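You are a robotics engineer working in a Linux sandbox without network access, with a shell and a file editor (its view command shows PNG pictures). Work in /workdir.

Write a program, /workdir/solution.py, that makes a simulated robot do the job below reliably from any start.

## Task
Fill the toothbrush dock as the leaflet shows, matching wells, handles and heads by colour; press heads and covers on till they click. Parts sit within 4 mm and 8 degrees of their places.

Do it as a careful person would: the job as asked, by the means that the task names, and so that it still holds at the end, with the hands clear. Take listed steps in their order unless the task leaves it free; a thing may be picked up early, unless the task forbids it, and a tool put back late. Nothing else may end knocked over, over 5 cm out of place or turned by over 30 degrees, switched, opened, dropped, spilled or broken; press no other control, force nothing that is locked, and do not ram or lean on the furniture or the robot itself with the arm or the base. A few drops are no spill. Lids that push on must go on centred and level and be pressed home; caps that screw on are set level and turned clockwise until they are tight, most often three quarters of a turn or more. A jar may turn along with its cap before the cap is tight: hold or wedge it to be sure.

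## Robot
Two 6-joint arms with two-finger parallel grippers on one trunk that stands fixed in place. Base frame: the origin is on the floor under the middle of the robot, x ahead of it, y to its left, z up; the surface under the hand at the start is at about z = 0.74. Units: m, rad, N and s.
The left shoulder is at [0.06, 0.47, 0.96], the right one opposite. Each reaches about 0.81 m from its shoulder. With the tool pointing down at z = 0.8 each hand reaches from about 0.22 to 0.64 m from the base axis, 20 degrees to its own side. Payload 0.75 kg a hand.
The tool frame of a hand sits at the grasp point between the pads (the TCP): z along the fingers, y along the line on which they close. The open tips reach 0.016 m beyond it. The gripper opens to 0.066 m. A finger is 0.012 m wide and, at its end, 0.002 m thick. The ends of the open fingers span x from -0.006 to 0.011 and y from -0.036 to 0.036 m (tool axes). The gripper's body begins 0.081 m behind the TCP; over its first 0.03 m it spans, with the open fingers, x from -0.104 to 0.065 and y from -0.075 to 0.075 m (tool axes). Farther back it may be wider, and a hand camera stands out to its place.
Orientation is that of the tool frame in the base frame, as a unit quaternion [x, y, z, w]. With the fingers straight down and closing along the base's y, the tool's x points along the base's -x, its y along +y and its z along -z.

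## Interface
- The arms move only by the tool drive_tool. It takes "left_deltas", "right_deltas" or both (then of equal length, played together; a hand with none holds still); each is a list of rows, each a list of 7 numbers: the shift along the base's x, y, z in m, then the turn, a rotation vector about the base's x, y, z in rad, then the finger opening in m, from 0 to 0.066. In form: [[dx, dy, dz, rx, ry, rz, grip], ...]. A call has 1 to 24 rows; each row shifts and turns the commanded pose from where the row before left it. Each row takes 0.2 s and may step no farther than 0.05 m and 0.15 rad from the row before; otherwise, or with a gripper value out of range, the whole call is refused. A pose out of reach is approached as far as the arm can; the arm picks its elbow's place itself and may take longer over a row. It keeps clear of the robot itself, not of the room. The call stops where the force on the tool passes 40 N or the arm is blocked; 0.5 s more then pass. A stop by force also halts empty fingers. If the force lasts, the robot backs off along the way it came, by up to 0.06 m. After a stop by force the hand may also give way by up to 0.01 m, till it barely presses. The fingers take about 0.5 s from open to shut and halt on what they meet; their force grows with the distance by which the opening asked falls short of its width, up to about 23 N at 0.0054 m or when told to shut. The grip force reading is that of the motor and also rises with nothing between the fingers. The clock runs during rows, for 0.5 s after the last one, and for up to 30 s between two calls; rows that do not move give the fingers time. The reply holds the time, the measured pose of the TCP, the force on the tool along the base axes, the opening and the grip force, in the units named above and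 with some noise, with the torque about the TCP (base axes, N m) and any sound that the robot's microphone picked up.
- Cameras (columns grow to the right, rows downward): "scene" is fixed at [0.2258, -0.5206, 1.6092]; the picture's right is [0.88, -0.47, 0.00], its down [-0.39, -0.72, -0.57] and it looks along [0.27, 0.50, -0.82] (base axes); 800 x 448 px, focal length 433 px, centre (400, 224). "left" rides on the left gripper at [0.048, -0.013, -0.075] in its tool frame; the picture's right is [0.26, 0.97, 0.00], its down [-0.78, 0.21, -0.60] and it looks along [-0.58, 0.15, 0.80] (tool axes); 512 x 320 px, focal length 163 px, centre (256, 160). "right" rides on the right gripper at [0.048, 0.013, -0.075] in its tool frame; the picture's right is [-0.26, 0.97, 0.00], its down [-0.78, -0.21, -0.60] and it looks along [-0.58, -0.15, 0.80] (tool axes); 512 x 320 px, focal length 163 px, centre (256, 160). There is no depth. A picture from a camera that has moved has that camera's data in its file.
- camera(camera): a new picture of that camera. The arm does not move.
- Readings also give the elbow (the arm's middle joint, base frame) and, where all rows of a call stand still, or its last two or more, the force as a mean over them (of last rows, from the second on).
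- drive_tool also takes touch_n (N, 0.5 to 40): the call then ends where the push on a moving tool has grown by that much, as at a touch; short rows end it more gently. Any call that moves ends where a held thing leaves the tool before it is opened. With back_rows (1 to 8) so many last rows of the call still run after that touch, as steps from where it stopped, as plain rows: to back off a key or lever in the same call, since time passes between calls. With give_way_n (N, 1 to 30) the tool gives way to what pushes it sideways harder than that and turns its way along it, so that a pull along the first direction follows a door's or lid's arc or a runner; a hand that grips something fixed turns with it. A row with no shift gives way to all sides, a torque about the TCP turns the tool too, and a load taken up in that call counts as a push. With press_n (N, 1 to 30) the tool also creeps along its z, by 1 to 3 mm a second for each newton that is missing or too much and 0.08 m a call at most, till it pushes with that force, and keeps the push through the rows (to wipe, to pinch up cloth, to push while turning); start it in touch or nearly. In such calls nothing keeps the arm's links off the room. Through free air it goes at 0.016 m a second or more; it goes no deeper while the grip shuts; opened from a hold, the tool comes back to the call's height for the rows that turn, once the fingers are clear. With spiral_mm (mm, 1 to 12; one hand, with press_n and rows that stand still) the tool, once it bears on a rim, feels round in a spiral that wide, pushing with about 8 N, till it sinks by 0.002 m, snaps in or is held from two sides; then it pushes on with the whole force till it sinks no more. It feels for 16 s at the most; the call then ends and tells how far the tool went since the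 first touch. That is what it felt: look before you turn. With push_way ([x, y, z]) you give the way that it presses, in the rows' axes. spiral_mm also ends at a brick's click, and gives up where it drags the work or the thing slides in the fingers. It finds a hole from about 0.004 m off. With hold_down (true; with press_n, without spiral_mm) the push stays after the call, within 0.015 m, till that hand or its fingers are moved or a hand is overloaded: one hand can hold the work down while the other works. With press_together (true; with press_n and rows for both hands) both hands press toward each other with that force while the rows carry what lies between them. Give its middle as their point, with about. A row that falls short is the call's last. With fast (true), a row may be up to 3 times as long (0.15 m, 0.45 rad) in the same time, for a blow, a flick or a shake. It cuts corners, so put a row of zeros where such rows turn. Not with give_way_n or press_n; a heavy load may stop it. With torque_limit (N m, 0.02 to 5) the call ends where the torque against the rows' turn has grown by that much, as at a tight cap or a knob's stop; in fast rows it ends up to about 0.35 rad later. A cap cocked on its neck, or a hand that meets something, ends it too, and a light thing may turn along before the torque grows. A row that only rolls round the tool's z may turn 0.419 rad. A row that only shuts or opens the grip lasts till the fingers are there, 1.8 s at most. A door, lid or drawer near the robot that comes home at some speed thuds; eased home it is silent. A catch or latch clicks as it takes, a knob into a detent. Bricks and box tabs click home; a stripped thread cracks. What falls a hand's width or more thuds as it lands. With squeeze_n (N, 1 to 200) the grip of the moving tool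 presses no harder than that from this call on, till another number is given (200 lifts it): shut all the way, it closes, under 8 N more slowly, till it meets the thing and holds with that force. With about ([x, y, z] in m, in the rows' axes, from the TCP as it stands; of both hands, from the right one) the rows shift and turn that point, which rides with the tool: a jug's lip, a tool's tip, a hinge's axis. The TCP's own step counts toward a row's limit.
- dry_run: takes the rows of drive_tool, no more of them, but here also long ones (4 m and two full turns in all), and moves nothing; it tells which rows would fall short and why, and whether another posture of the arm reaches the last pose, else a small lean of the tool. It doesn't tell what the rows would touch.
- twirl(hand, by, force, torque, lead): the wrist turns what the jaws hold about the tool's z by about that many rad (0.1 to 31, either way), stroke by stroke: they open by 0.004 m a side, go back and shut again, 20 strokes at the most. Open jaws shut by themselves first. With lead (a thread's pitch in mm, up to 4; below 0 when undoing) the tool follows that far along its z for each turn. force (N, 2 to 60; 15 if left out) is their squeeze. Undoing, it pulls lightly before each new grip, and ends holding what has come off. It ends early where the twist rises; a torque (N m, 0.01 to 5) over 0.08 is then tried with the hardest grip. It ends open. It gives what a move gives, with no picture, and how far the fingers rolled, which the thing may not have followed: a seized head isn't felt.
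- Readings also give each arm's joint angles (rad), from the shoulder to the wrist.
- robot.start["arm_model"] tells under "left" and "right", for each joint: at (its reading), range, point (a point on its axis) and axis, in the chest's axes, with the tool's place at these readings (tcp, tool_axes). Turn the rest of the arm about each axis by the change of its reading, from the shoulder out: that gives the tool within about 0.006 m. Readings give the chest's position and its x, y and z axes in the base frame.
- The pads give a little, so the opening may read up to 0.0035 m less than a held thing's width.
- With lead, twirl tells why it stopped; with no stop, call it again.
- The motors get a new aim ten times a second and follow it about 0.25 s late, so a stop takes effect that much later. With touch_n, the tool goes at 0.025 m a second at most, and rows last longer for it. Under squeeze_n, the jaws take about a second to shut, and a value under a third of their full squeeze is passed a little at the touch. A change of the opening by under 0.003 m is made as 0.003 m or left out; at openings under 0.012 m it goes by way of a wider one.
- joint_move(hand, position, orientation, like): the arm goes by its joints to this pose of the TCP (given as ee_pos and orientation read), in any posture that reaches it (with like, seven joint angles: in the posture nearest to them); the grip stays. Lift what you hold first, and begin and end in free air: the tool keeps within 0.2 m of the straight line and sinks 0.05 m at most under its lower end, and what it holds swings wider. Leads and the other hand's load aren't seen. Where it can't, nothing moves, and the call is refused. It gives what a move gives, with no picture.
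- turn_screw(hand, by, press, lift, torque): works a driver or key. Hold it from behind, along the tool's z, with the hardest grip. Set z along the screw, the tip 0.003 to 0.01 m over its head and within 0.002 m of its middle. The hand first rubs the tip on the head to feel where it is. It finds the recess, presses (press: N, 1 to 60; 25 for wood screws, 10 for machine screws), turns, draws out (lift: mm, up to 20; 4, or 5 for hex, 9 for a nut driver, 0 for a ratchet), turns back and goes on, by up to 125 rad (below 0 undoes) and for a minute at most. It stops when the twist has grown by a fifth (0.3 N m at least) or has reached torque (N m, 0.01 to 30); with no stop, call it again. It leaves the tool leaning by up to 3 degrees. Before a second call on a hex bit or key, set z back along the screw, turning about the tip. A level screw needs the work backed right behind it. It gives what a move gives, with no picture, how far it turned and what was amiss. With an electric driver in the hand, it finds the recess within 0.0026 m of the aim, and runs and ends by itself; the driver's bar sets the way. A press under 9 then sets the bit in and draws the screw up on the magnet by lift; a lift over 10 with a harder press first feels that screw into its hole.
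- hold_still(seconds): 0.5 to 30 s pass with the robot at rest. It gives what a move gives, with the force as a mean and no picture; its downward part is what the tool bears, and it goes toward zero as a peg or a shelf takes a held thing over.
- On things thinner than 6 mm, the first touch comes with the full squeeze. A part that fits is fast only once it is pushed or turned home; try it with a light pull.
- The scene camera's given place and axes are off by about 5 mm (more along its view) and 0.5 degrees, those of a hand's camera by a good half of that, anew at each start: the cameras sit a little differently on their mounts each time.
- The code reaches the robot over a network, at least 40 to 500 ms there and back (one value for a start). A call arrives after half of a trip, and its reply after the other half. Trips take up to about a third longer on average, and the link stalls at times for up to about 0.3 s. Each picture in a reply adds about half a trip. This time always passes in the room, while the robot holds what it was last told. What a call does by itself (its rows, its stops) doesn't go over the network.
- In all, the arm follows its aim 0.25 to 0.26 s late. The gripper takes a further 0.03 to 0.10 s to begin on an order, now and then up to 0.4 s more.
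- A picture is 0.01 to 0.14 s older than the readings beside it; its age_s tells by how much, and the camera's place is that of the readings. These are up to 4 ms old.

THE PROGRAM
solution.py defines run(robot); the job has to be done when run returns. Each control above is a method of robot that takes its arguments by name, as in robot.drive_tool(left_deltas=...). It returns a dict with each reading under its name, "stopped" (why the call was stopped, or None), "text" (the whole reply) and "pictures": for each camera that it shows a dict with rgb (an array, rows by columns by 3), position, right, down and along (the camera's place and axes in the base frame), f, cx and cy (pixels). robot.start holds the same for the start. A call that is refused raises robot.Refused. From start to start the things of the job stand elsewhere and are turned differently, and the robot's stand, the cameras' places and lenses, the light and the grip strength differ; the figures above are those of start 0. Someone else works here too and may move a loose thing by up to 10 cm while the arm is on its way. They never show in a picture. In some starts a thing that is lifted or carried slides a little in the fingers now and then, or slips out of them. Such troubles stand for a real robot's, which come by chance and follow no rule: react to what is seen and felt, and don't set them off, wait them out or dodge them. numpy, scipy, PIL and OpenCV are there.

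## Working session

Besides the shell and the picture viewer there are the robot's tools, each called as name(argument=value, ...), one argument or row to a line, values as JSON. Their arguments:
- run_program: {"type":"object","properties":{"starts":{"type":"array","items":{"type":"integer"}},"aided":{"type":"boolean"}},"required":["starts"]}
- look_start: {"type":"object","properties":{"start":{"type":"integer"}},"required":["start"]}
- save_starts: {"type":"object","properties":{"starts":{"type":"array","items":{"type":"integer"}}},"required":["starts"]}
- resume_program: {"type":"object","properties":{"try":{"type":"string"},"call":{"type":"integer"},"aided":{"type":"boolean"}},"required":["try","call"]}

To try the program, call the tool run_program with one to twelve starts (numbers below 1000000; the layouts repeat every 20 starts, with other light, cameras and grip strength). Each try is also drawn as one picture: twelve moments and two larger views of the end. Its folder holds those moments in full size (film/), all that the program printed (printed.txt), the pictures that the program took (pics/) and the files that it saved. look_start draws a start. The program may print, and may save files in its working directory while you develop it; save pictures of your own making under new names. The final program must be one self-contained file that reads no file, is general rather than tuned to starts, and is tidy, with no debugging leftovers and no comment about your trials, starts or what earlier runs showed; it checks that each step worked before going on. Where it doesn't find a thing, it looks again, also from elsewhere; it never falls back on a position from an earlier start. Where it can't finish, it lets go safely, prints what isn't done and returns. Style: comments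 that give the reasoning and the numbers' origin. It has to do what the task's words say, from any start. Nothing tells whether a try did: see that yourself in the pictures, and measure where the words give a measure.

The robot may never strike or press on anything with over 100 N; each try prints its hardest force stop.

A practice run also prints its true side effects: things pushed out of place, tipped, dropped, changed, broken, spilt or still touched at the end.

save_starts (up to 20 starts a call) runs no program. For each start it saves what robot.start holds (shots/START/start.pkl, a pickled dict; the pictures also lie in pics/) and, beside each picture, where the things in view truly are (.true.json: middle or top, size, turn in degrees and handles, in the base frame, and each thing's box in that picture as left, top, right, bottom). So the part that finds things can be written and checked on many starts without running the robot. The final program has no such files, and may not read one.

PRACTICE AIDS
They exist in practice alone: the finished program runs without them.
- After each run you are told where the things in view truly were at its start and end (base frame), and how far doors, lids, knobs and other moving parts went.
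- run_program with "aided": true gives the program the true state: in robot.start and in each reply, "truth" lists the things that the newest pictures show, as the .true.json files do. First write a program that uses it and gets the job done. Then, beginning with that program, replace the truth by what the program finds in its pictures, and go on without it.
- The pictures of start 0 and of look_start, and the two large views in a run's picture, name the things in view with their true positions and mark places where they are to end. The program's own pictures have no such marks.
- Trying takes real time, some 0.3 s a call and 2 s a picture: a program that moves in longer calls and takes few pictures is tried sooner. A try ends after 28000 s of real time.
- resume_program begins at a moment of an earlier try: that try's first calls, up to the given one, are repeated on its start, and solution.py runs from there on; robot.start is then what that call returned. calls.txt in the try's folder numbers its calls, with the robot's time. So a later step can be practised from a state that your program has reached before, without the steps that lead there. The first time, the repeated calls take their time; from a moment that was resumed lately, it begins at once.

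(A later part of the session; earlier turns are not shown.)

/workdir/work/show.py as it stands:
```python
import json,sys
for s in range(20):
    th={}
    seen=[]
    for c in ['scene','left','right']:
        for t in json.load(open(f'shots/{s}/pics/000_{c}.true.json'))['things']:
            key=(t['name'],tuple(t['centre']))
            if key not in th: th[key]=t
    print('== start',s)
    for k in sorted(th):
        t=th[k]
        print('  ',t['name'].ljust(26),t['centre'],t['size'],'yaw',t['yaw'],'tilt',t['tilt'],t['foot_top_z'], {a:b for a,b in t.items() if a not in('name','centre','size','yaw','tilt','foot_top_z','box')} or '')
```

View /workdir/work/m0.png

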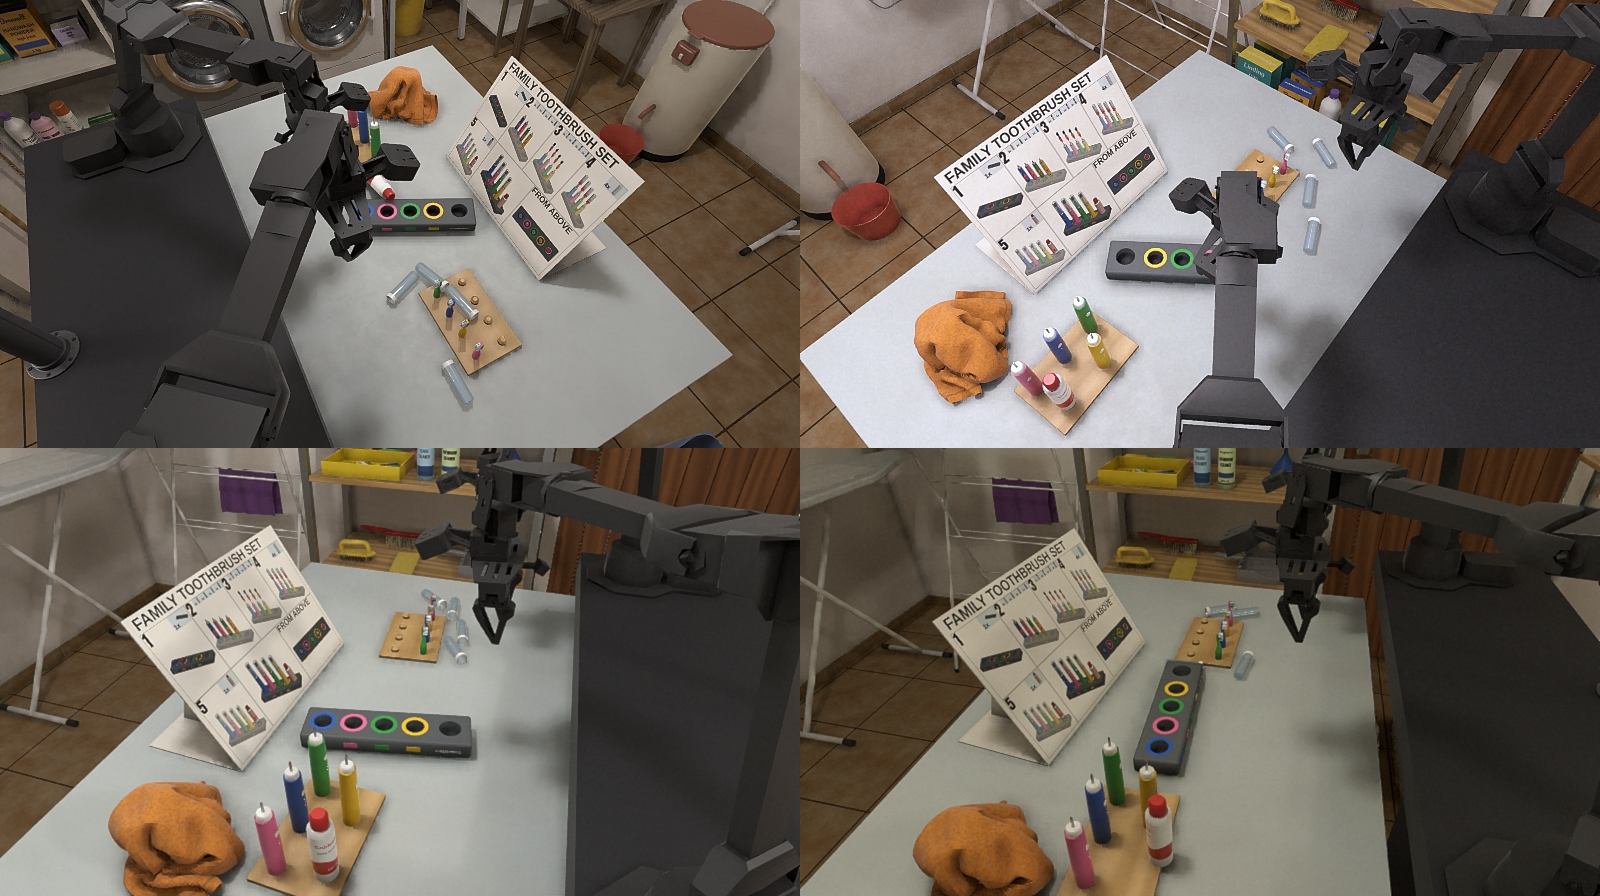

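```bash
cd /workdir && python3 work/show.py | grep -E "==|cover|pump|dock|board" | sed -n '75,400p' | sed 's/\[0.026, 0.026, 0.084\]//; s/\[0.034, 0.034, 0.126\]//; s/  */ /g'; python3 -c "
import json
for s in range(20):
    d=json.load(open(f'shots/{s}/pics/000_scene.json')); print(s,d['position'],d['along'],d['f'], json.load(open(f'shots/{s}/pics/000_left.json'))['f'])
"
```

```text
 brush cover [0.602, -0.38, 0.756] yaw -101.0 tilt 96 [0.736, 0.777] 
 brush head board [0.555, -0.261, 0.749] [0.2, 0.13, 0.019] yaw -87.0 tilt 0 [0.74, 0.759] 
 handle board [0.579, 0.304, 0.744] [0.2, 0.13, 0.008] yaw -88.0 tilt 0 [0.74, 0.748] 
 toothbrush dock [0.581, 0.009, 0.758] [0.3, 0.08, 0.036] yaw -92.0 tilt 0 [0.74, 0.776] 
 toothpaste pump [0.441, 0.111, 0.757] yaw -80.0 tilt 90 [0.734, 0.78] 
== start 9
 brush cover [0.424, -0.159, 0.757] yaw 112.0 tilt 84 [0.736, 0.777] 
 brush cover [0.445, -0.12, 0.759] yaw 127.0 tilt 100 [0.736, 0.782] 
 brush cover [0.468, -0.345, 0.753] yaw -74.0 tilt 90 [0.735, 0.771] 
 brush cover [0.557, -0.386, 0.753] yaw 133.0 tilt 90 [0.735, 0.771] 
 brush head board [0.52, -0.215, 0.749] [0.2, 0.13, 0.019] yaw -90.0 tilt 0 [0.74, 0.759] 
 handle board [0.512, 0.359, 0.744] [0.2, 0.13, 0.008] yaw -88.0 tilt 0 [0.74, 0.748] 
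 toothbrush dock [0.607, 0.056, 0.758] [0.3, 0.08, 0.036] yaw -75.0 tilt 0 [0.74, 0.776] 
 toothpaste pump [0.462, 0.267, 0.811] yaw -40.0 tilt 0 [0.748, 0.874] 
== start 10
 brush cover [0.468, -0.323, 0.753] yaw -147.0 tilt 90 [0.74, 0.766] 
 brush cover [0.55, -0.141, 0.753] yaw -86.0 tilt 90 [0.735, 0.771] 
 brush cover [0.597, -0.333, 0.79] yaw -85.0 tilt 0 [0.748, 0.832] 
 brush cover [0.624, -0.441, 0.757] yaw -19.0 tilt 96 [0.736, 0.777] 
 brush head board [0.563, -0.311, 0.749] [0.2, 0.13, 0.019] yaw -85.0 tilt 0 [0.74, 0.759] 
 handle board [0.583, 0.258, 0.744] [0.2, 0.13, 0.008] yaw -87.0 tilt 0 [0.74, 0.748] 
 toothbrush dock [0.541, -0.078, 0.758] [0.3, 0.08, 0.036] yaw 9.0 tilt 0 [0.74, 0.776] 
 toothpaste pump [0.522, 0.45, 0.757] yaw 4.0 tilt 90 [0.737, 0.777] 
== start 11
 brush cover [0.357, -0.279, 0.753] yaw 160.0 tilt 90 [0.736, 0.77] 
 brush cover [0.422, -0.164, 0.757] yaw -118.0 tilt 84 [0.737, 0.777] 
 brush cover [0.573, -0.202, 0.76] yaw -174.0 tilt 90 [0.745, 0.776] 
 brush cover [0.574, -0.339, 0.757] yaw -40.0 tilt 97 [0.736, 0.778] 
 brush head board [0.52, -0.215, 0.749] [0.2, 0.13, 0.019] yaw -90.0 tilt 0 [0.74, 0.759] 
 handle board [0.536, 0.367, 0.744] [0.2, 0.13, 0.008] yaw -85.0 tilt 0 [0.74, 0.748] 
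 toothbrush dock [0.528, 0.075, 0.758] [0.3, 0.08, 0.036] yaw -111.0 tilt 0 [0.74, 0.776] 
 toothpaste pump [0.432, 0.464, 0.803] yaw -48.0 tilt 0 [0.74, 0.866] 
== start 12
 brush cover [0.385, -0.086, 0.753] yaw 132.0 tilt 90 [0.739, 0.767] 
 brush cover [0.392, -0.318, 0.753] yaw -117.0 tilt 90 [0.735, 0.771] 
 brush cover [0.543, -0.404, 0.753] yaw 6.0 tilt 90 [0.74, 0.766] 
 brush cover [0.557, -0.157, 0.79] yaw -83.0 tilt 0 [0.748, 0.832] 
 brush head board [0.534, -0.235, 0.749] [0.2, 0.13, 0.019] yaw -83.0 tilt 0 [0.74, 0.759] 
 toothbrush dock [0.493, 0.067, 0.758] [0.3, 0.08, 0.036] yaw 37.0 tilt 0 [0.74, 0.776] 
 toothpaste pump [0.439, 0.413, 0.803] yaw -127.0 tilt 0 [0.74, 0.866] 
== start 13
 brush cover [0.534, -0.35, 0.753] yaw -148.0 tilt 90 [0.74, 0.766] 
 brush cover [0.581, -0.354, 0.753] yaw -141.0 tilt 90 [0.74, 0.766] 
 brush cover [0.599, -0.093, 0.753] yaw 173.0 tilt 90 [0.74, 0.766] 
 brush cover [0.628, -0.242, 0.761] yaw 5.0 tilt 90 [0.748, 0.774] 
 brush head board [0.568, -0.219, 0.749] [0.2, 0.13, 0.019] yaw -91.0 tilt 0 [0.74, 0.759] 
 toothbrush dock [0.584, 0.091, 0.758] [0.3, 0.08, 0.036] yaw -15.0 tilt 0 [0.74, 0.776] 
 toothpaste pump [0.481, 0.262, 0.803] yaw -17.0 tilt 0 [0.74, 0.866] 
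== start 14
 brush cover [0.346, -0.164, 0.753] yaw 153.0 tilt 90 [0.736, 0.77] 
 brush cover [0.393, -0.08, 0.753] yaw 124.0 tilt 90 [0.737, 0.769] 
 brush cover [0.554, -0.23, 0.79] yaw -99.0 tilt 0 [0.748, 0.832] 
 brush cover [0.562, -0.18, 0.79] yaw -99.0 tilt 0 [0.748, 0.832] 
 brush head board [0.519, -0.249, 0.749] [0.2, 0.13, 0.019] yaw -99.0 tilt 0 [0.74, 0.759] 
 toothbrush dock [0.494, 0.015, 0.758] [0.3, 0.08, 0.036] yaw -35.0 tilt 0 [0.74, 0.776] 
 toothpaste pump [0.51, 0.413, 0.811] yaw 113.0 tilt 0 [0.748, 0.874] 
== start 15
 brush cover [0.429, -0.327, 0.753] yaw 82.0 tilt 90 [0.74, 0.766] 
 brush cover [0.429, -0.155, 0.753] yaw 107.0 tilt 90 [0.74, 0.766] 
 brush cover [0.552, -0.14, 0.79] yaw -90.0 tilt 0 [0.748, 0.832] 
 brush cover [0.578, -0.293, 0.76] yaw 132.0 tilt 90 [0.745, 0.776] 
 brush head board [0.52, -0.215, 0.749] [0.2, 0.13, 0.019] yaw -90.0 tilt 0 [0.74, 0.759] 
 handle board [0.538, 0.346, 0.744] [0.2, 0.13, 0.008] yaw -89.0 tilt 0 [0.74, 0.748] 
 toothbrush dock [0.514, 0.087, 0.758] [0.3, 0.08, 0.036] yaw 145.0 tilt 0 [0.74, 0.776] 
 toothpaste pump [0.431, 0.325, 0.803] yaw 164.0 tilt 0 [0.74, 0.866] 
== start 16
 brush cover [0.456, -0.086, 0.752] yaw 70.0 tilt 90 [0.737, 0.768] 
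 brush cover [0.52, -0.298, 0.761] yaw 144.0 tilt 90 [0.745, 0.776] 
 brush cover [0.596, -0.061, 0.753] yaw 30.0 tilt 90 [0.735, 0.771] 
 brush cover [0.597, -0.421, 0.753] yaw -45.0 tilt 90 [0.736, 0.77] 
 brush head board [0.528, -0.221, 0.749] [0.2, 0.13, 0.019] yaw -96.0 tilt 0 [0.74, 0.759] 
 handle board [0.536, 0.359, 0.744] [0.2, 0.13, 0.008] yaw -96.0 tilt 0 [0.74, 0.748] 
 toothbrush dock [0.544, 0.048, 0.758] [0.3, 0.08, 0.036] yaw 33.0 tilt 0 [0.74, 0.776] 
 toothpaste pump [0.464, 0.236, 0.803] yaw 40.0 tilt 0 [0.74, 0.866] 
== start 17
 brush cover [0.384, -0.097, 0.753] yaw 12.0 tilt 90 [0.735, 0.771] 
 brush cover [0.405, -0.159, 0.753] yaw 137.0 tilt 90 [0.735, 0.771] 
 brush cover [0.526, -0.298, 0.761] yaw -170.0 tilt 90 [0.744, 0.777] 
 brush cover [0.679, -0.39, 0.753] yaw 146.0 tilt 90 [0.736, 0.769] 
 brush head board [0.52, -0.215, 0.749] [0.2, 0.13, 0.019] yaw -90.0 tilt 0 [0.74, 0.759] 
 handle board [0.519, 0.349, 0.744] [0.2, 0.13, 0.008] yaw -82.0 tilt 0 [0.74, 0.748] 
 toothbrush dock [0.537, 0.025, 0.758] [0.3, 0.08, 0.036] yaw -169.0 tilt 0 [0.74, 0.776] 
 toothpaste pump [0.465, 0.382, 0.811] yaw 31.0 tilt 0 [0.748, 0.874] 
== start 18
 brush cover [0.424, -0.317, 0.753] yaw 146.0 tilt 90 [0.74, 0.766] 
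 brush cover [0.483, -0.353, 0.753] yaw 37.0 tilt 90 [0.74, 0.766] 
 brush cover [0.557, -0.332, 0.757] yaw -12.0 tilt 97 [0.739, 0.775] 
 brush cover [0.575, -0.226, 0.76] yaw 70.0 tilt 89 [0.744, 0.777] 
 brush head board [0.519, -0.217, 0.749] [0.2, 0.13, 0.019] yaw -92.0 tilt 0 [0.74, 0.759] 
 handle board [0.512, 0.37, 0.744] [0.2, 0.13, 0.008] yaw -90.0 tilt 0 [0.74, 0.748] 
 toothbrush dock [0.514, 0.084, 0.758] [0.3, 0.08, 0.036] yaw 160.0 tilt 0 [0.74, 0.776] 
 toothpaste pump [0.428, 0.425, 0.803] yaw 102.0 tilt 0 [0.74, 0.866] 
== start 19
 brush cover [0.439, -0.243, 0.758] yaw -120.0 tilt 83 [0.737, 0.779] 
 brush cover [0.489, -0.422, 0.753] yaw 166.0 tilt 90 [0.74, 0.766] 
 brush cover [0.58, -0.227, 0.76] yaw 166.0 tilt 90 [0.745, 0.776] 
 brush cover [0.671, -0.469, 0.753] yaw 154.0 tilt 90 [0.738, 0.768] 
 brush head board [0.523, -0.305, 0.749] [0.2, 0.13, 0.019] yaw -93.0 tilt 0 [0.74, 0.759] 
 toothbrush dock [0.51, 0.003, 0.758] [0.3, 0.08, 0.036] yaw -149.0 tilt 0 [0.74, 0.776] 
 toothpaste pump [0.487, 0.393, 0.803] yaw 165.0 tilt 0 [0.74, 0.866] 
0 [0.2258, -0.5206, 1.6092] [0.2699, 0.5044, -0.8202] 433.0 162.7
1 [0.1521, 0.3806, 1.674] [0.3582, -0.4295, -0.829] 504.2 162.7
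2 [0.2803, 0.7884, 1.3937] [0.2237, -0.7728, -0.594] 509.4 162.7
3 [0.3812, 0.8385, 1.3921] [0.1688, -0.7868, -0.5937] 502.8 162.7
4 [0.1985, -0.9008, 1.7495] [0.234, 0.7015, -0.6732] 566.3 162.7
5 [-0.1624, 0.8412, 1.8998] [0.4551, -0.5286, -0.7166] 615.4 162.7
6 [0.3013, 0.9119, 1.4452] [0.1774, -0.7347, -0.6548] 448.3 162.7
7 [-0.4109, 1.0262, 1.9596] [0.4877, -0.566, -0.6647] 615.4 162.7
8 [0.2776, 0.6498, 1.472] [0.3178, -0.6704, -0.6705] 564.2 162.7
9 [-0.2203, 0.7091, 1.7472] [0.5521, -0.5067, -0.6621] 615.4 162.7
10 [0.2546, 0.8267, 1.4323] [0.2093, -0.7488, -0.6289] 468.1 162.7
11 [0.1838, 0.7844, 1.4424] [0.3391, -0.6886, -0.641] 518.9 162.7
12 [-0.043, 0.8142, 1.9984] [0.335, -0.5013, -0.7978] 571.4 162.7
13 [0.3018, -0.5238, 1.6059] [0.2176, 0.5507, -0.8059] 424.7 162.7
14 [0.3167, -0.5423, 1.5562] [0.2147, 0.6182, -0.7561] 434.5 162.7
15 [0.2505, 0.2701, 1.7564] [0.2726, -0.2671, -0.9243] 519.5 162.7
16 [0.0082, -0.7032, 1.8989] [0.3685, 0.5155, -0.7736] 615.4 162.7
17 [0.0977, 0.7406, 1.416] [0.4646, -0.6671, -0.5823] 615.4 162.7
18 [-0.5138, 1.0396, 1.8234] [0.565, -0.5984, -0.5681] 615.4 162.7
19 [-0.3168, 0.8036, 1.8347] [0.5698, -0.4975, -0.654] 615.4 162.7
```

View /workdir/work/m1.png

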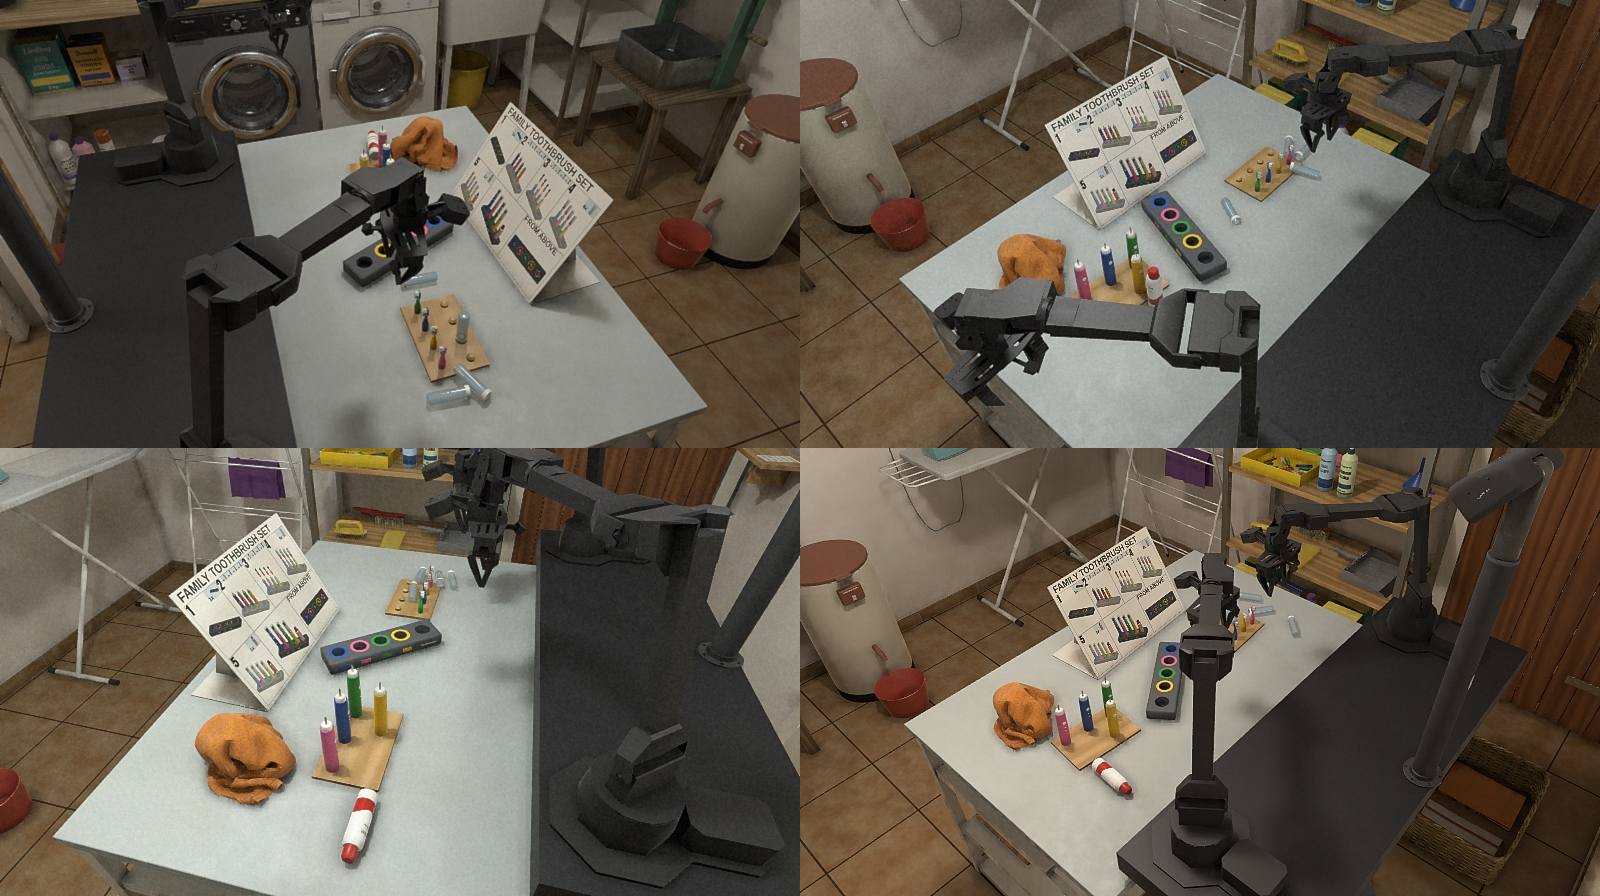

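View /workdir/work/m2.png

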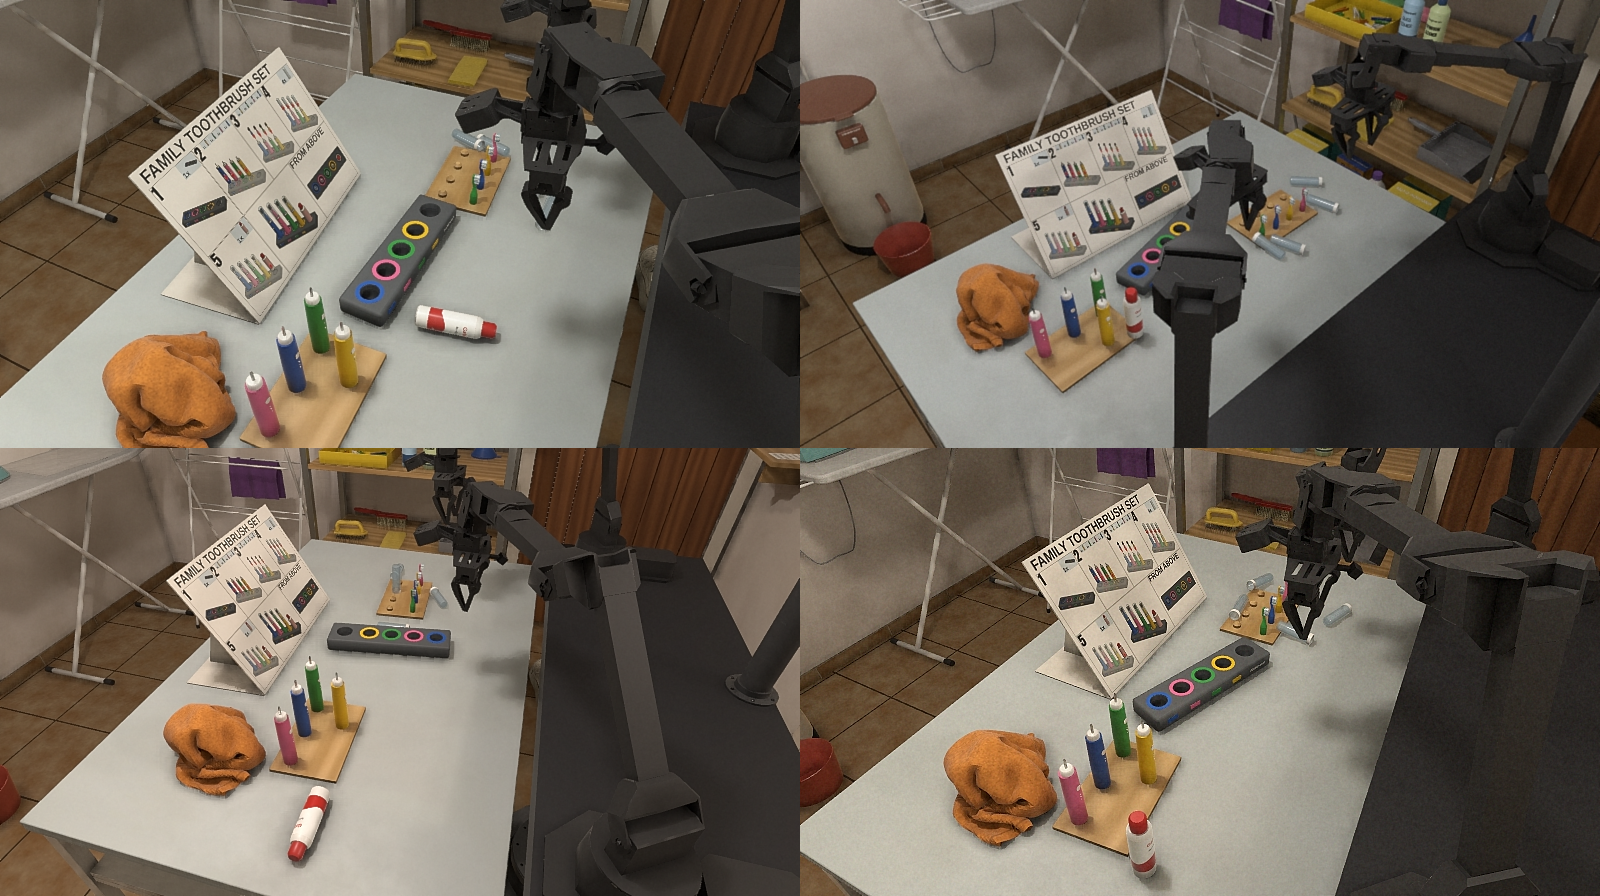

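View /workdir/work/m3.png

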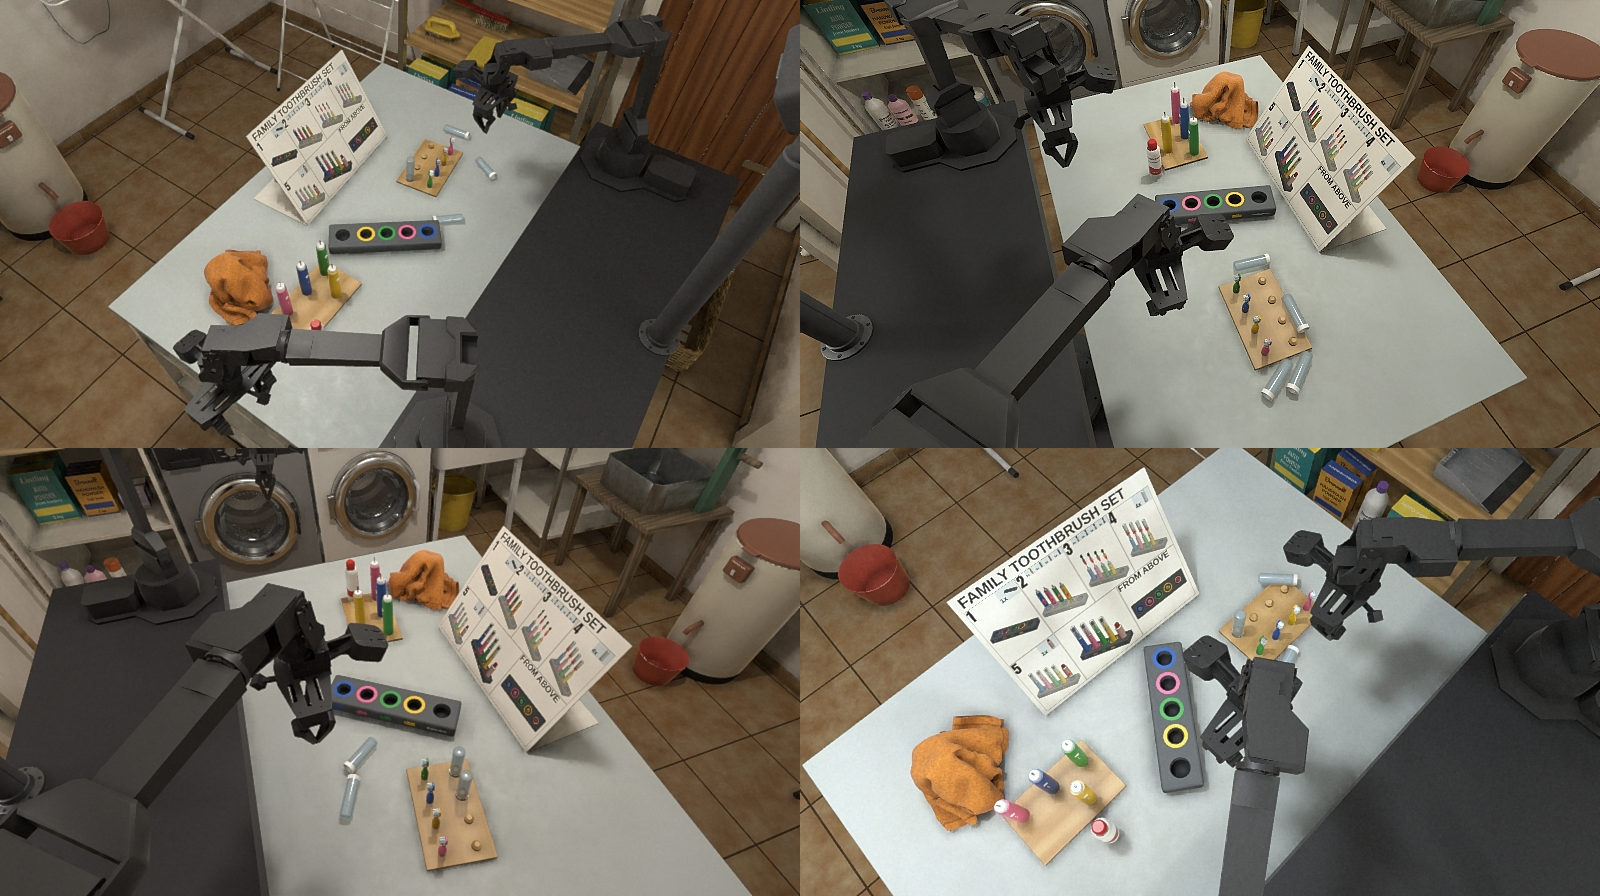

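View /workdir/work/m4.png

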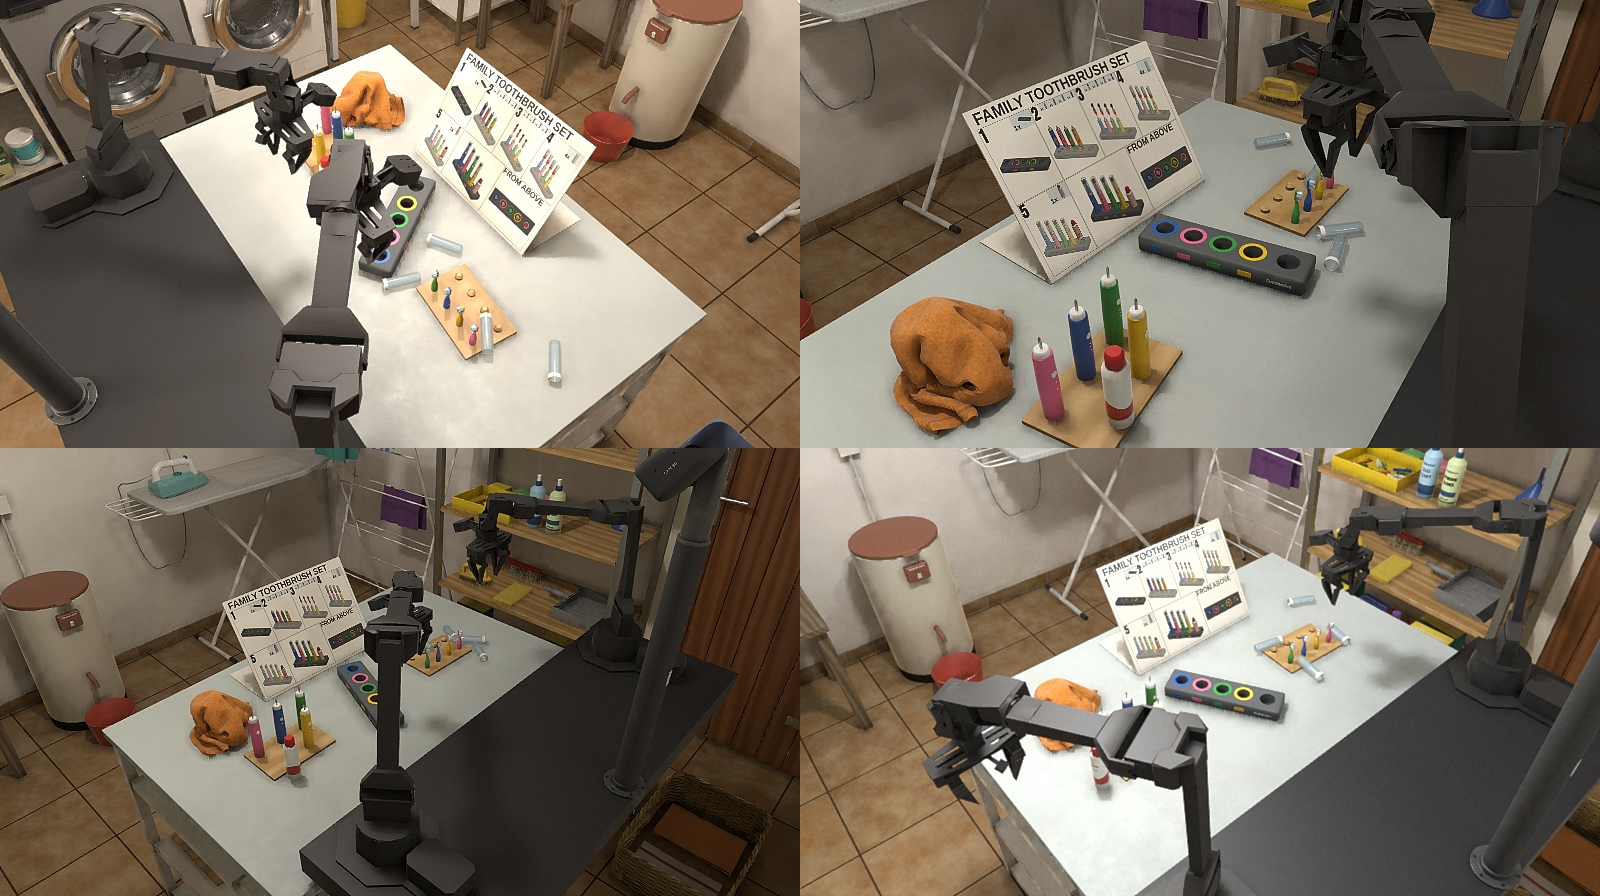

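```bash
cd /workdir
python3 -c "
from PIL import Image
a=Image.open('shots/15/pics/000_scene.png').crop((135,10,410,275)).resize((1100,1060),Image.LANCZOS)
a.save('work/z.png')
"
```

```text
(no output)
```

View /workdir/work/z.png

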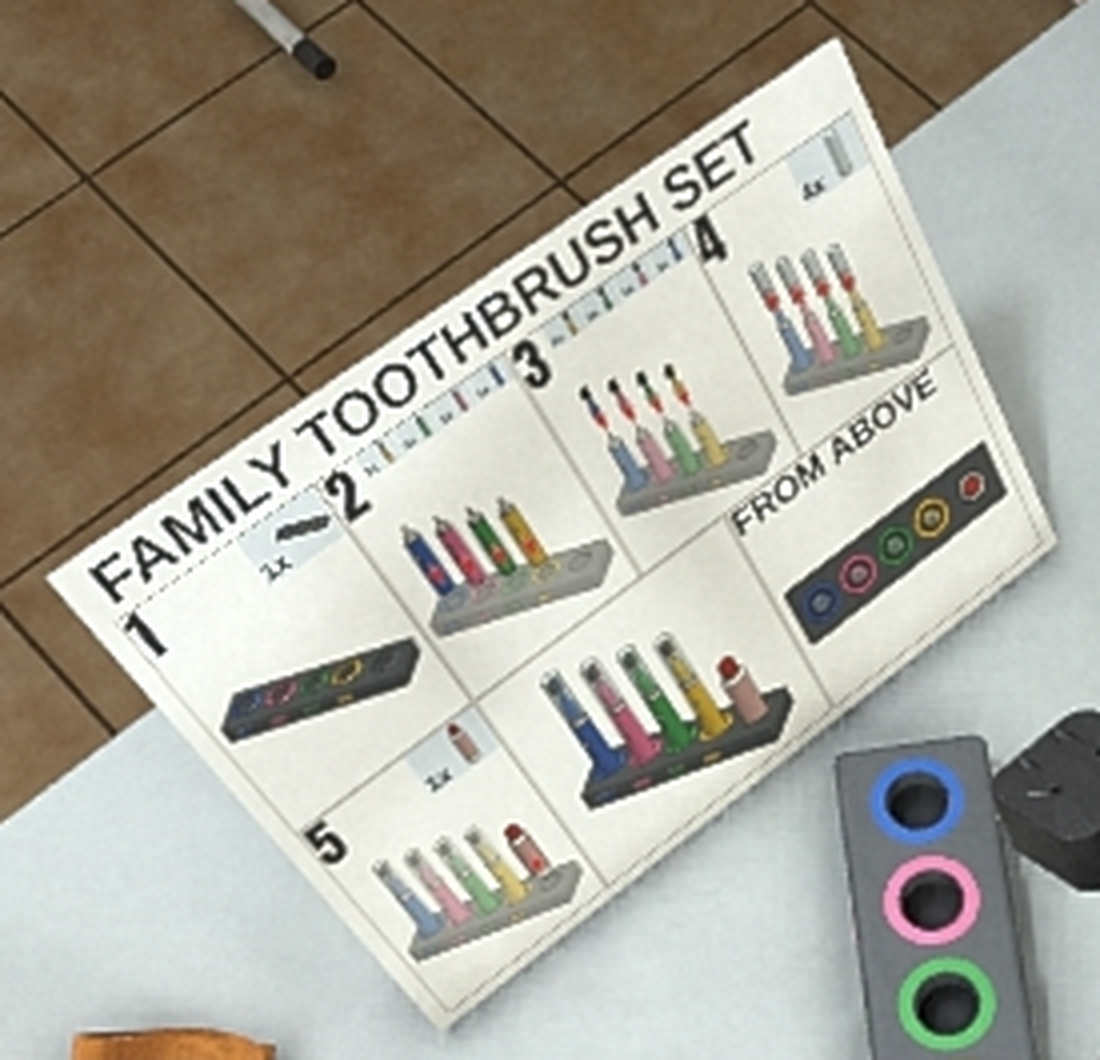

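```bash
cd /workdir
cat > solution.py <<'E'
import numpy as np, time, pickle, os
from scipy.spatial.transform import Rotation as Rot
def show(tag,r):
    print(tag, 't',r['t'],'stopped',r['stopped'],'pics',list(r.get('pictures',{}).keys()))
    for h in('left','right'):
        if h+'_ee_pos' in r: print('   ',h,r[h+'_ee_pos'],r[h+'_orientation'],r[h+'_contact_force'],r[h+'_width'],r[h+'_joint angles'])
def tool(yaw,pitch):
    R0=np.diag([-1.,1,-1])
    return Rot.from_euler('z',yaw,degrees=True)*Rot.from_euler('y',-pitch,degrees=True)*Rot.from_matrix(R0)
def run(robot):
    print(os.getcwd(), os.cpu_count(), dir(robot))
    import cv2; print(cv2.__version__, np.__version__)
    t=time.time()
    r=robot.drive_tool(left_deltas=[[0,0,0,0,0,0,0.066]]); show('zero',r); print(r['text']); print(r.keys(), time.time()-t)
    for i in range(2):
        t=time.time(); r=robot.drive_tool(left_deltas=[[0,0,0,0,0,0,0.066]]); show('zero',r); print(time.time()-t)
    t=time.time();r=robot.camera(camera='left'); show('cam',r); print(r['text'],r.keys(),time.time()-t)
    print(r['truth'])
    t=time.time();r=robot.camera(camera='scene'); print(time.time()-t)
    def jm(h,p,yaw,pitch):
        t=time.time()
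        try:
            r=robot.joint_move(hand=h,position=list(p),orientation=list(tool(yaw,pitch).as_quat())); show('jm %s %s'%(h,p),r); print(time.time()-t)
        except robot.Refused as e: print('refused',e)
        return robot.camera(camera=h)
    jm('left',[0.40,0.30,0.95],0,20)
    jm('left',[0.42,0.27,0.87],0,45)
    jm('left',[0.40,0.30,1.0],0,20)
    jm('right',[0.40,-0.25,0.90],0,0)
    jm('right',[0.44,-0.24,0.81],0,20)
    jm('right',[0.43,-0.37,0.80],0,0)
    jm('right',[0.45,-0.1,0.95],0,20)
    jm('right',[0.52,0.0,0.85],0,0)
    jm('right',[0.66,0.03,0.93],0,30)
    jm('right',[0.66,-0.08,0.90],0,30)
    jm('right',[0.68,0.05,0.84],0,30)
    r=robot.dry_run(right_deltas=[[0.3,0,0,0,0,0,0.066]]); print(r)
    r=robot.hold_still(seconds=1); print(r['text'])
    r=robot.drive_tool(right_deltas=[[-0.04,0,0.02,0,0,0,0.066]]*3+[[0,0,0,0,0,0,0.0]]); show('close',r)
E
```

```text
(no output)
```

run_program(
  starts=[0],
  aided=true,
)

```text
start 0: the program crashed; ended at 3 s after 4 calls; force stops 0; side effects: none; picture: runs/002_start0/film.png
truly, at the start (base frame, m): toothbrush dock middle [0.539, 0.015, 0.758], turned -27.0 degrees; blue toothbrush handle middle [0.549, 0.307, 0.817], turned -89.0 degrees; pink toothbrush handle middle [0.548, 0.379, 0.817], turned -89.0 degrees; green toothbrush handle middle [0.55, 0.235, 0.817], turned -89.0 degrees; yellow toothbrush handle middle [0.484, 0.27, 0.817], turned -89.0 degrees; toothpaste pump middle [0.507, 0.124, 0.774], turned 88.0 degrees; blue brush head middle [0.488, -0.24, 0.782], turned -90.0 degrees; brush cover middle [0.428, -0.368, 0.753], turned 179.0 degrees; pink brush head middle [0.488, -0.34, 0.782], turned -90.0 degrees; brush cover middle [0.496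, -0.149, 0.758], turned 162.0 degrees; green brush head middle [0.487, -0.19, 0.782], turned -90.0 degrees; brush cover middle [0.521, -0.231, 0.761], turned -171.0 degrees; yellow brush head middle [0.488, -0.29, 0.782], turned -90.0 degrees; brush cover middle [0.433, -0.141, 0.753], turned 20.0 degrees; handle board middle [0.516, 0.306, 0.744], turned -89.0 degrees; brush head board middle [0.52, -0.265, 0.749], turned -90.0 degrees
truly, at the end (base frame, m): toothbrush dock middle [0.539, 0.015, 0.758], turned -27.0 degrees; blue toothbrush handle middle [0.549, 0.307, 0.817], turned -89.0 degrees; pink toothbrush handle middle [0.548, 0.379, 0.817], turned -89.0 degrees; green toothbrush handle middle [0.55, 0.235, 0.817], turned -89.0 degrees; yellow toothbrush handle middle [0.484, 0.27, 0.817], turned -89.0 degrees; toothpaste pump middle [0.507, 0.124, 0.774], turned 88.0 degrees; blue brush head middle [0.488, -0.24, 0.782], turned -90.0 degrees; brush cover middle [0.428, -0.368, 0.753], turned 179.0 degrees; pink brush head middle [0.488, -0.34, 0.782], turned -90.0 degrees; brush cover middle [0.496, -0.149, 0.758], turned 162.0 degrees; green brush head middle [0.487, -0.19, 0.782], turned -90.0 degrees; brush cover middle [0.521, -0.231, 0.761], turned -171.0 degrees; yellow brush head middle [0.488, -0.29, 0.782], turned -90.0 degrees; brush cover middle [0.433, -0.141, 0.753], turned 20.0 degrees; handle board middle [0.516, 0.306, 0.744], turned -89.0 degrees; brush head board middle [0.52, -0.265, 0.749], turned -90.0 degrees
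[1.1, -1.0, 0.3]
left_mean force: [0.37, -0.42, 0.33]
left_ft_torque: [0.0, 0.06, 0.02]
left_width: 0.066
left_finger_force: 0.0
left_joint angles: [0.955, 0.52, 0.0, 1.021, -0.002, 1.625, 0.948]
left_elbow: [0.176, 0.306, 1.191]
right_ee_pos: [0.3145, -0.1611, 1.0731]
right_orientation: [-0.001, 1.0, -0.007, -0.006]
right_contact_force: [1.0, 0.5, 0.7]
right_mean force: [0.02, -0.56, -0.19]
right_ft_torque: [-0.07, 0.02, -0.04]
right_width: 0.066
right_finger_force: 0.1
right_joint angles: [0.881, 0.155, 0.0, 1.33, 0.002, 1.677, 0.878]
right_elbow: [0.1271, -0.3891, 1.2471]
left joints allow a turn about the tool's z of: [4.014, -2.094]
chest position: [-0.0002, 0.0002, 0.9599]
chest axes: [[1.0, 0.0, 0.0], [0.0, 1.0, 0.0], [0.0, 0.0, 1.0]]
dict_keys(['stopped', 'text', 't', 'left_ee_pos', 'left_orientation', 'left_contact_force', 'left_mean force', 'left_ft_torque', 'left_width', 'left_finger_force', 'left_joint angles', 'left_elbow', 'right_ee_pos', 'right_orientation', 'right_contact_force', 'right_mean force', 'right_ft_torque', 'right_width', 'right_finger_force', 'right_joint angles', 'right_elbow', "left joints allow a turn about the tool's z of", 'chest position', 'chest axes', 'truth', 'pictures']) 0.7436745166778564
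zero t 1.7 stopped None pics []
    left [0.3473, 0.066, 1.0] [0.003, 1.0, 0.01, -0.005] [0.3, -0.7, 0.4] 0.066 [0.955, 0.52, 0.0, 1.021, -0.003, 1.625, 0.948]
    right [0.3146, -0.1609, 1.0731] [-0.001, 1.0, -0.007, -0.006] [1.0, 1.6, 1.6] 0.066 [0.881, 0.155, 0.0, 1.33, 0.002, 1.676, 0.878]
0.5452466011047363
zero t 2.6 stopped None pics []
    left [0.3473, 0.066, 1.0] [0.003, 1.0, 0.01, -0.005] [1.0, 0.2, 1.0] 0.066 [0.955, 0.52, 0.0, 1.021, -0.003, 1.625, 0.948]
    right [0.3146, -0.1609, 1.073] [-0.001, 1.0, -0.007, -0.006] [1.2, 1.9, 0.9] 0.066 [0.881, 0.155, 0.0, 1.33, 0.002, 1.676, 0.878]
0.49819207191467285
Traceback (most recent call last):
  File "solution.py", line 17, in run
    t=time.time();r=robot.camera(camera='left'); show('cam',r); print(r['text'],r.keys(),time.time()-t)
                                                 ~~~~^^^^^^^^^
  File "solution.py", line 4, in show
    print(tag, 't',r['t'],'stopped',r['stopped'],'pics',list(r.get('pictures',{}).keys()))
                   ~^^^^^
KeyError: 't'
```

```bash
cd /workdir && sed -i "s/'t',r\['t'\]/'t',r.get('t')/" solution.py && sed -i "s/print(r\['truth'\])/pass/; s/print(r\['text'\]); print(r.keys(), time.time()-t)/pass/" solution.py && head -5 runs/002_start0/printed.txt | cut -c1-400; ls runs/002_start0 runs/002_start0/*/
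```

```text
/workdir/runs/002_start0 2 ['Refused', '__class__', '__delattr__', '__dict__', '__dir__', '__doc__', '__eq__', '__firstlineno__', '__format__', '__ge__', '__getattr__', '__getattribute__', '__getstate__', '__gt__', '__hash__', '__init__', '__init_subclass__', '__le__', '__lt__', '__module__', '__ne__', '__new__', '__reduce__', '__reduce_ex__', '__repr__', '__setattr__', '__sizeof__', '__static_att
4.12.0 2.3.5
zero t 0.8 stopped None pics []
    left [0.3473, 0.066, 1.0001] [0.003, 1.0, 0.01, -0.005] [1.1, -1.0, 0.3] 0.066 [0.955, 0.52, 0.0, 1.021, -0.002, 1.625, 0.948]
    right [0.3145, -0.1611, 1.0731] [-0.001, 1.0, -0.007, -0.006] [1.0, 0.5, 0.7] 0.066 [0.881, 0.155, 0.0, 1.33, 0.002, 1.677, 0.878]
runs/002_start0:
calls.txt
film
film.png
pics
printed.txt
solution.py

runs/002_start0/film/:
00_0s.png
01_0s.png
02_0s.png
03_0s.png
04_0s.png
05_0s.png
06_3s.png
07_3s.png
08_3s.png
09_3s.png
10_3s.png
11_3s.png

runs/002_start0/pics/:
000_left.json
000_left.png
000_right.json
000_right.png
000_scene.json
000_scene.png
004_left.json
004_left.png
```

run_program(
  starts=[0],
  aided=true,
)

```text
start 0: the program ran to its end; ended at 23 s after 30 calls; force stops 0; side effects: none; picture: runs/003_start0/film.png
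truly, at the start (base frame, m): toothbrush dock middle [0.539, 0.015, 0.758], turned -27.0 degrees; blue toothbrush handle middle [0.549, 0.307, 0.817], turned -89.0 degrees; pink toothbrush handle middle [0.548, 0.379, 0.817], turned -89.0 degrees; green toothbrush handle middle [0.55, 0.235, 0.817], turned -89.0 degrees; yellow toothbrush handle middle [0.484, 0.27, 0.817], turned -89.0 degrees; toothpaste pump middle [0.507, 0.124, 0.774], turned 88.0 degrees; blue brush head middle [0.488, -0.24, 0.782], turned -90.0 degrees; brush cover middle [0.428, -0.368, 0.753], turned 179.0 degrees; pink brush head middle [0.488, -0.34, 0.782], turned -90.0 degrees; brush cover middle [0.496, -0.149, 0.758], turned 162.0 degrees; green brush head middle [0.487, -0.19, 0.782], turned -90.0 degrees; brush cover middle [0.521, -0.231, 0.761], turned -171.0 degrees; yellow brush head middle [0.488, -0.29, 0.782], turned -90.0 degrees; brush cover middle [0.433, -0.141, 0.753], turned 20.0 degrees; handle board middle [0.516, 0.306, 0.744], turned -89.0 degrees; brush head board middle [0.52, -0.265, 0.749], turned -90.0 degrees
truly, at the end (base frame, m): toothbrush dock middle [0.539, 0.015, 0.758], turned -27.0 degrees; blue toothbrush handle middle [0.549, 0.307, 0.817], turned -89.0 degrees; pink toothbrush handle middle [0.548, 0.379, 0.817], turned -89.0 degrees; green toothbrush handle middle [0.55, 0.235, 0.817], turned -89.0 degrees; yellow toothbrush handle middle [0.484, 0.27, 0.817], turned -89.0 degrees; toothpaste pump middle [0.507, 0.124, 0.774], turned 88.0 degrees; blue brush head middle [0.488, -0.24, 0.782], turned -90.0 degrees; brush cover middle [0.428, -0.368, 0.753], turned 179.0 degrees; pink brush head middle [0.488, -0.34, 0.782], turned -90.0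 degrees; brush cover middle [0.496, -0.149, 0.758], turned 162.0 degrees; green brush head middle [0.487, -0.19, 0.782], turned -90.0 degrees; brush cover middle [0.521, -0.231, 0.761], turned -171.0 degrees; yellow brush head middle [0.488, -0.29, 0.782], turned -90.0 degrees; brush cover middle [0.433, -0.141, 0.753], turned 20.0 degrees; handle board middle [0.516, 0.306, 0.744], turned -89.0 degrees; brush head board middle [0.52, -0.265, 0.749], turned -90.0 degrees
'yaw': -90.0, 'tilt': 0, 'foot_top_z': [0.748, 0.816]}, {'name': 'brush cover', 'centre': [0.428, -0.368, 0.753], 'size': [0.026, 0.026, 0.084], 'yaw': 179.0, 'tilt': 90, 'foot_top_z': [0.739, 0.766]}, {'name': 'pink brush head', 'centre': [0.488, -0.34, 0.782], 'size': [0.015, 0.015, 0.068], 'yaw': -90.0, 'tilt': 0, 'foot_top_z': [0.748, 0.816]}, {'name': 'brush cover', 'centre': [0.496, -0.149, 0.758], 'size': [0.026, 0.026, 0.084], 'yaw': 162.0, 'tilt': 98, 'foot_top_z': [0.737, 0.779]}, {'name': 'green brush head', 'centre': [0.487, -0.19, 0.782], 'size': [0.015, 0.015, 0.068], 'yaw': -90.0, 'tilt': 0, 'foot_top_z': [0.748, 0.816]}, {'name': 'brush cover', 'centre': [0.521, -0.231, 0.761], 'size': [0.026, 0.026, 0.084], 'yaw': -171.0, 'tilt': 90, 'foot_top_z': [0.743, 0.779]}, {'name': 'yellow brush head', 'centre': [0.488, -0.29, 0.782], 'size': [0.015, 0.015, 0.068], 'yaw': -90.0, 'tilt': 0, 'foot_top_z': [0.748, 0.816]}, {'name': 'brush cover', 'centre': [0.433, -0.141, 0.753], 'size': [0.026, 0.026, 0.084], 'yaw': 20.0, 'tilt': 90, 'foot_top_z': [0.74, 0.766]}, {'name': 'brush head board', 'centre': [0.52, -0.265, 0.749], 'size': [0.2, 0.13, 0.019], 'yaw': -90.0, 'tilt': 0, 'foot_top_z': [0.74, 0.759]}, {'name': 'handle board', 'centre': [0.516, 0.306, 0.744], 'size': [0.2, 0.13, 0.008], 'yaw':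 -89.0, 'tilt': 0, 'foot_top_z': [0.74, 0.748]}], 'pictures': {}}
t: 20.6
left_ee_pos: [0.3967, 0.3003, 0.9876]
left_orientation: [0.001, 0.987, 0.008, 0.16]
left_contact_force: [-0.3, -0.9, -0.8]
left_mean force: [0.47, -0.88, -1.59]
left_ft_torque: [-0.03, -0.05, 0.0]
left_width: 0.066
left_finger_force: 0.0
left_joint angles: [0.564, -0.077, 0.0, 1.939, -0.215, 1.025, 0.649]
left_elbow: [0.0909, 0.4499, 1.264]
right_ee_pos: [0.4466, -0.1025, 0.939]
right_orientation: [-0.005, 0.987, -0.008, 0.162]
right_contact_force: [-1.9, -3.3, 0.8]
right_mean force: [-2.84, -3.1, -0.14]
right_ft_torque: [0.01, 0.02, 0.04]
right_width: 0.066
right_finger_force: 0.1
right_joint angles: [0.855, 0.51, 0.0, 1.279, -0.278, 1.161, 0.93]
right_elbow: [0.19, -0.3199, 1.1931]
chest position: [-0.0002, 0.0002, 0.9599]
chest axes: [[1.0, 0.0, 0.0], [0.0, 1.0, 0.0], [0.0, 0.0, 1.0]]
close t 22.8 stopped None pics []
    left [0.3969, 0.3003, 0.988] [0.001, 0.987, 0.008, 0.161] [0.9, -0.6, -1.2] 0.066 [0.564, -0.077, 0.0, 1.937, -0.215, 1.025, 0.649]
    right [0.3312, -0.1017, 0.9962] [0.0, 0.986, -0.013, 0.167] [2.3, 3.4, -0.3] 0.0 [1.068, 0.246, 0.0, 1.497, -0.319, 1.271, 1.141]
```

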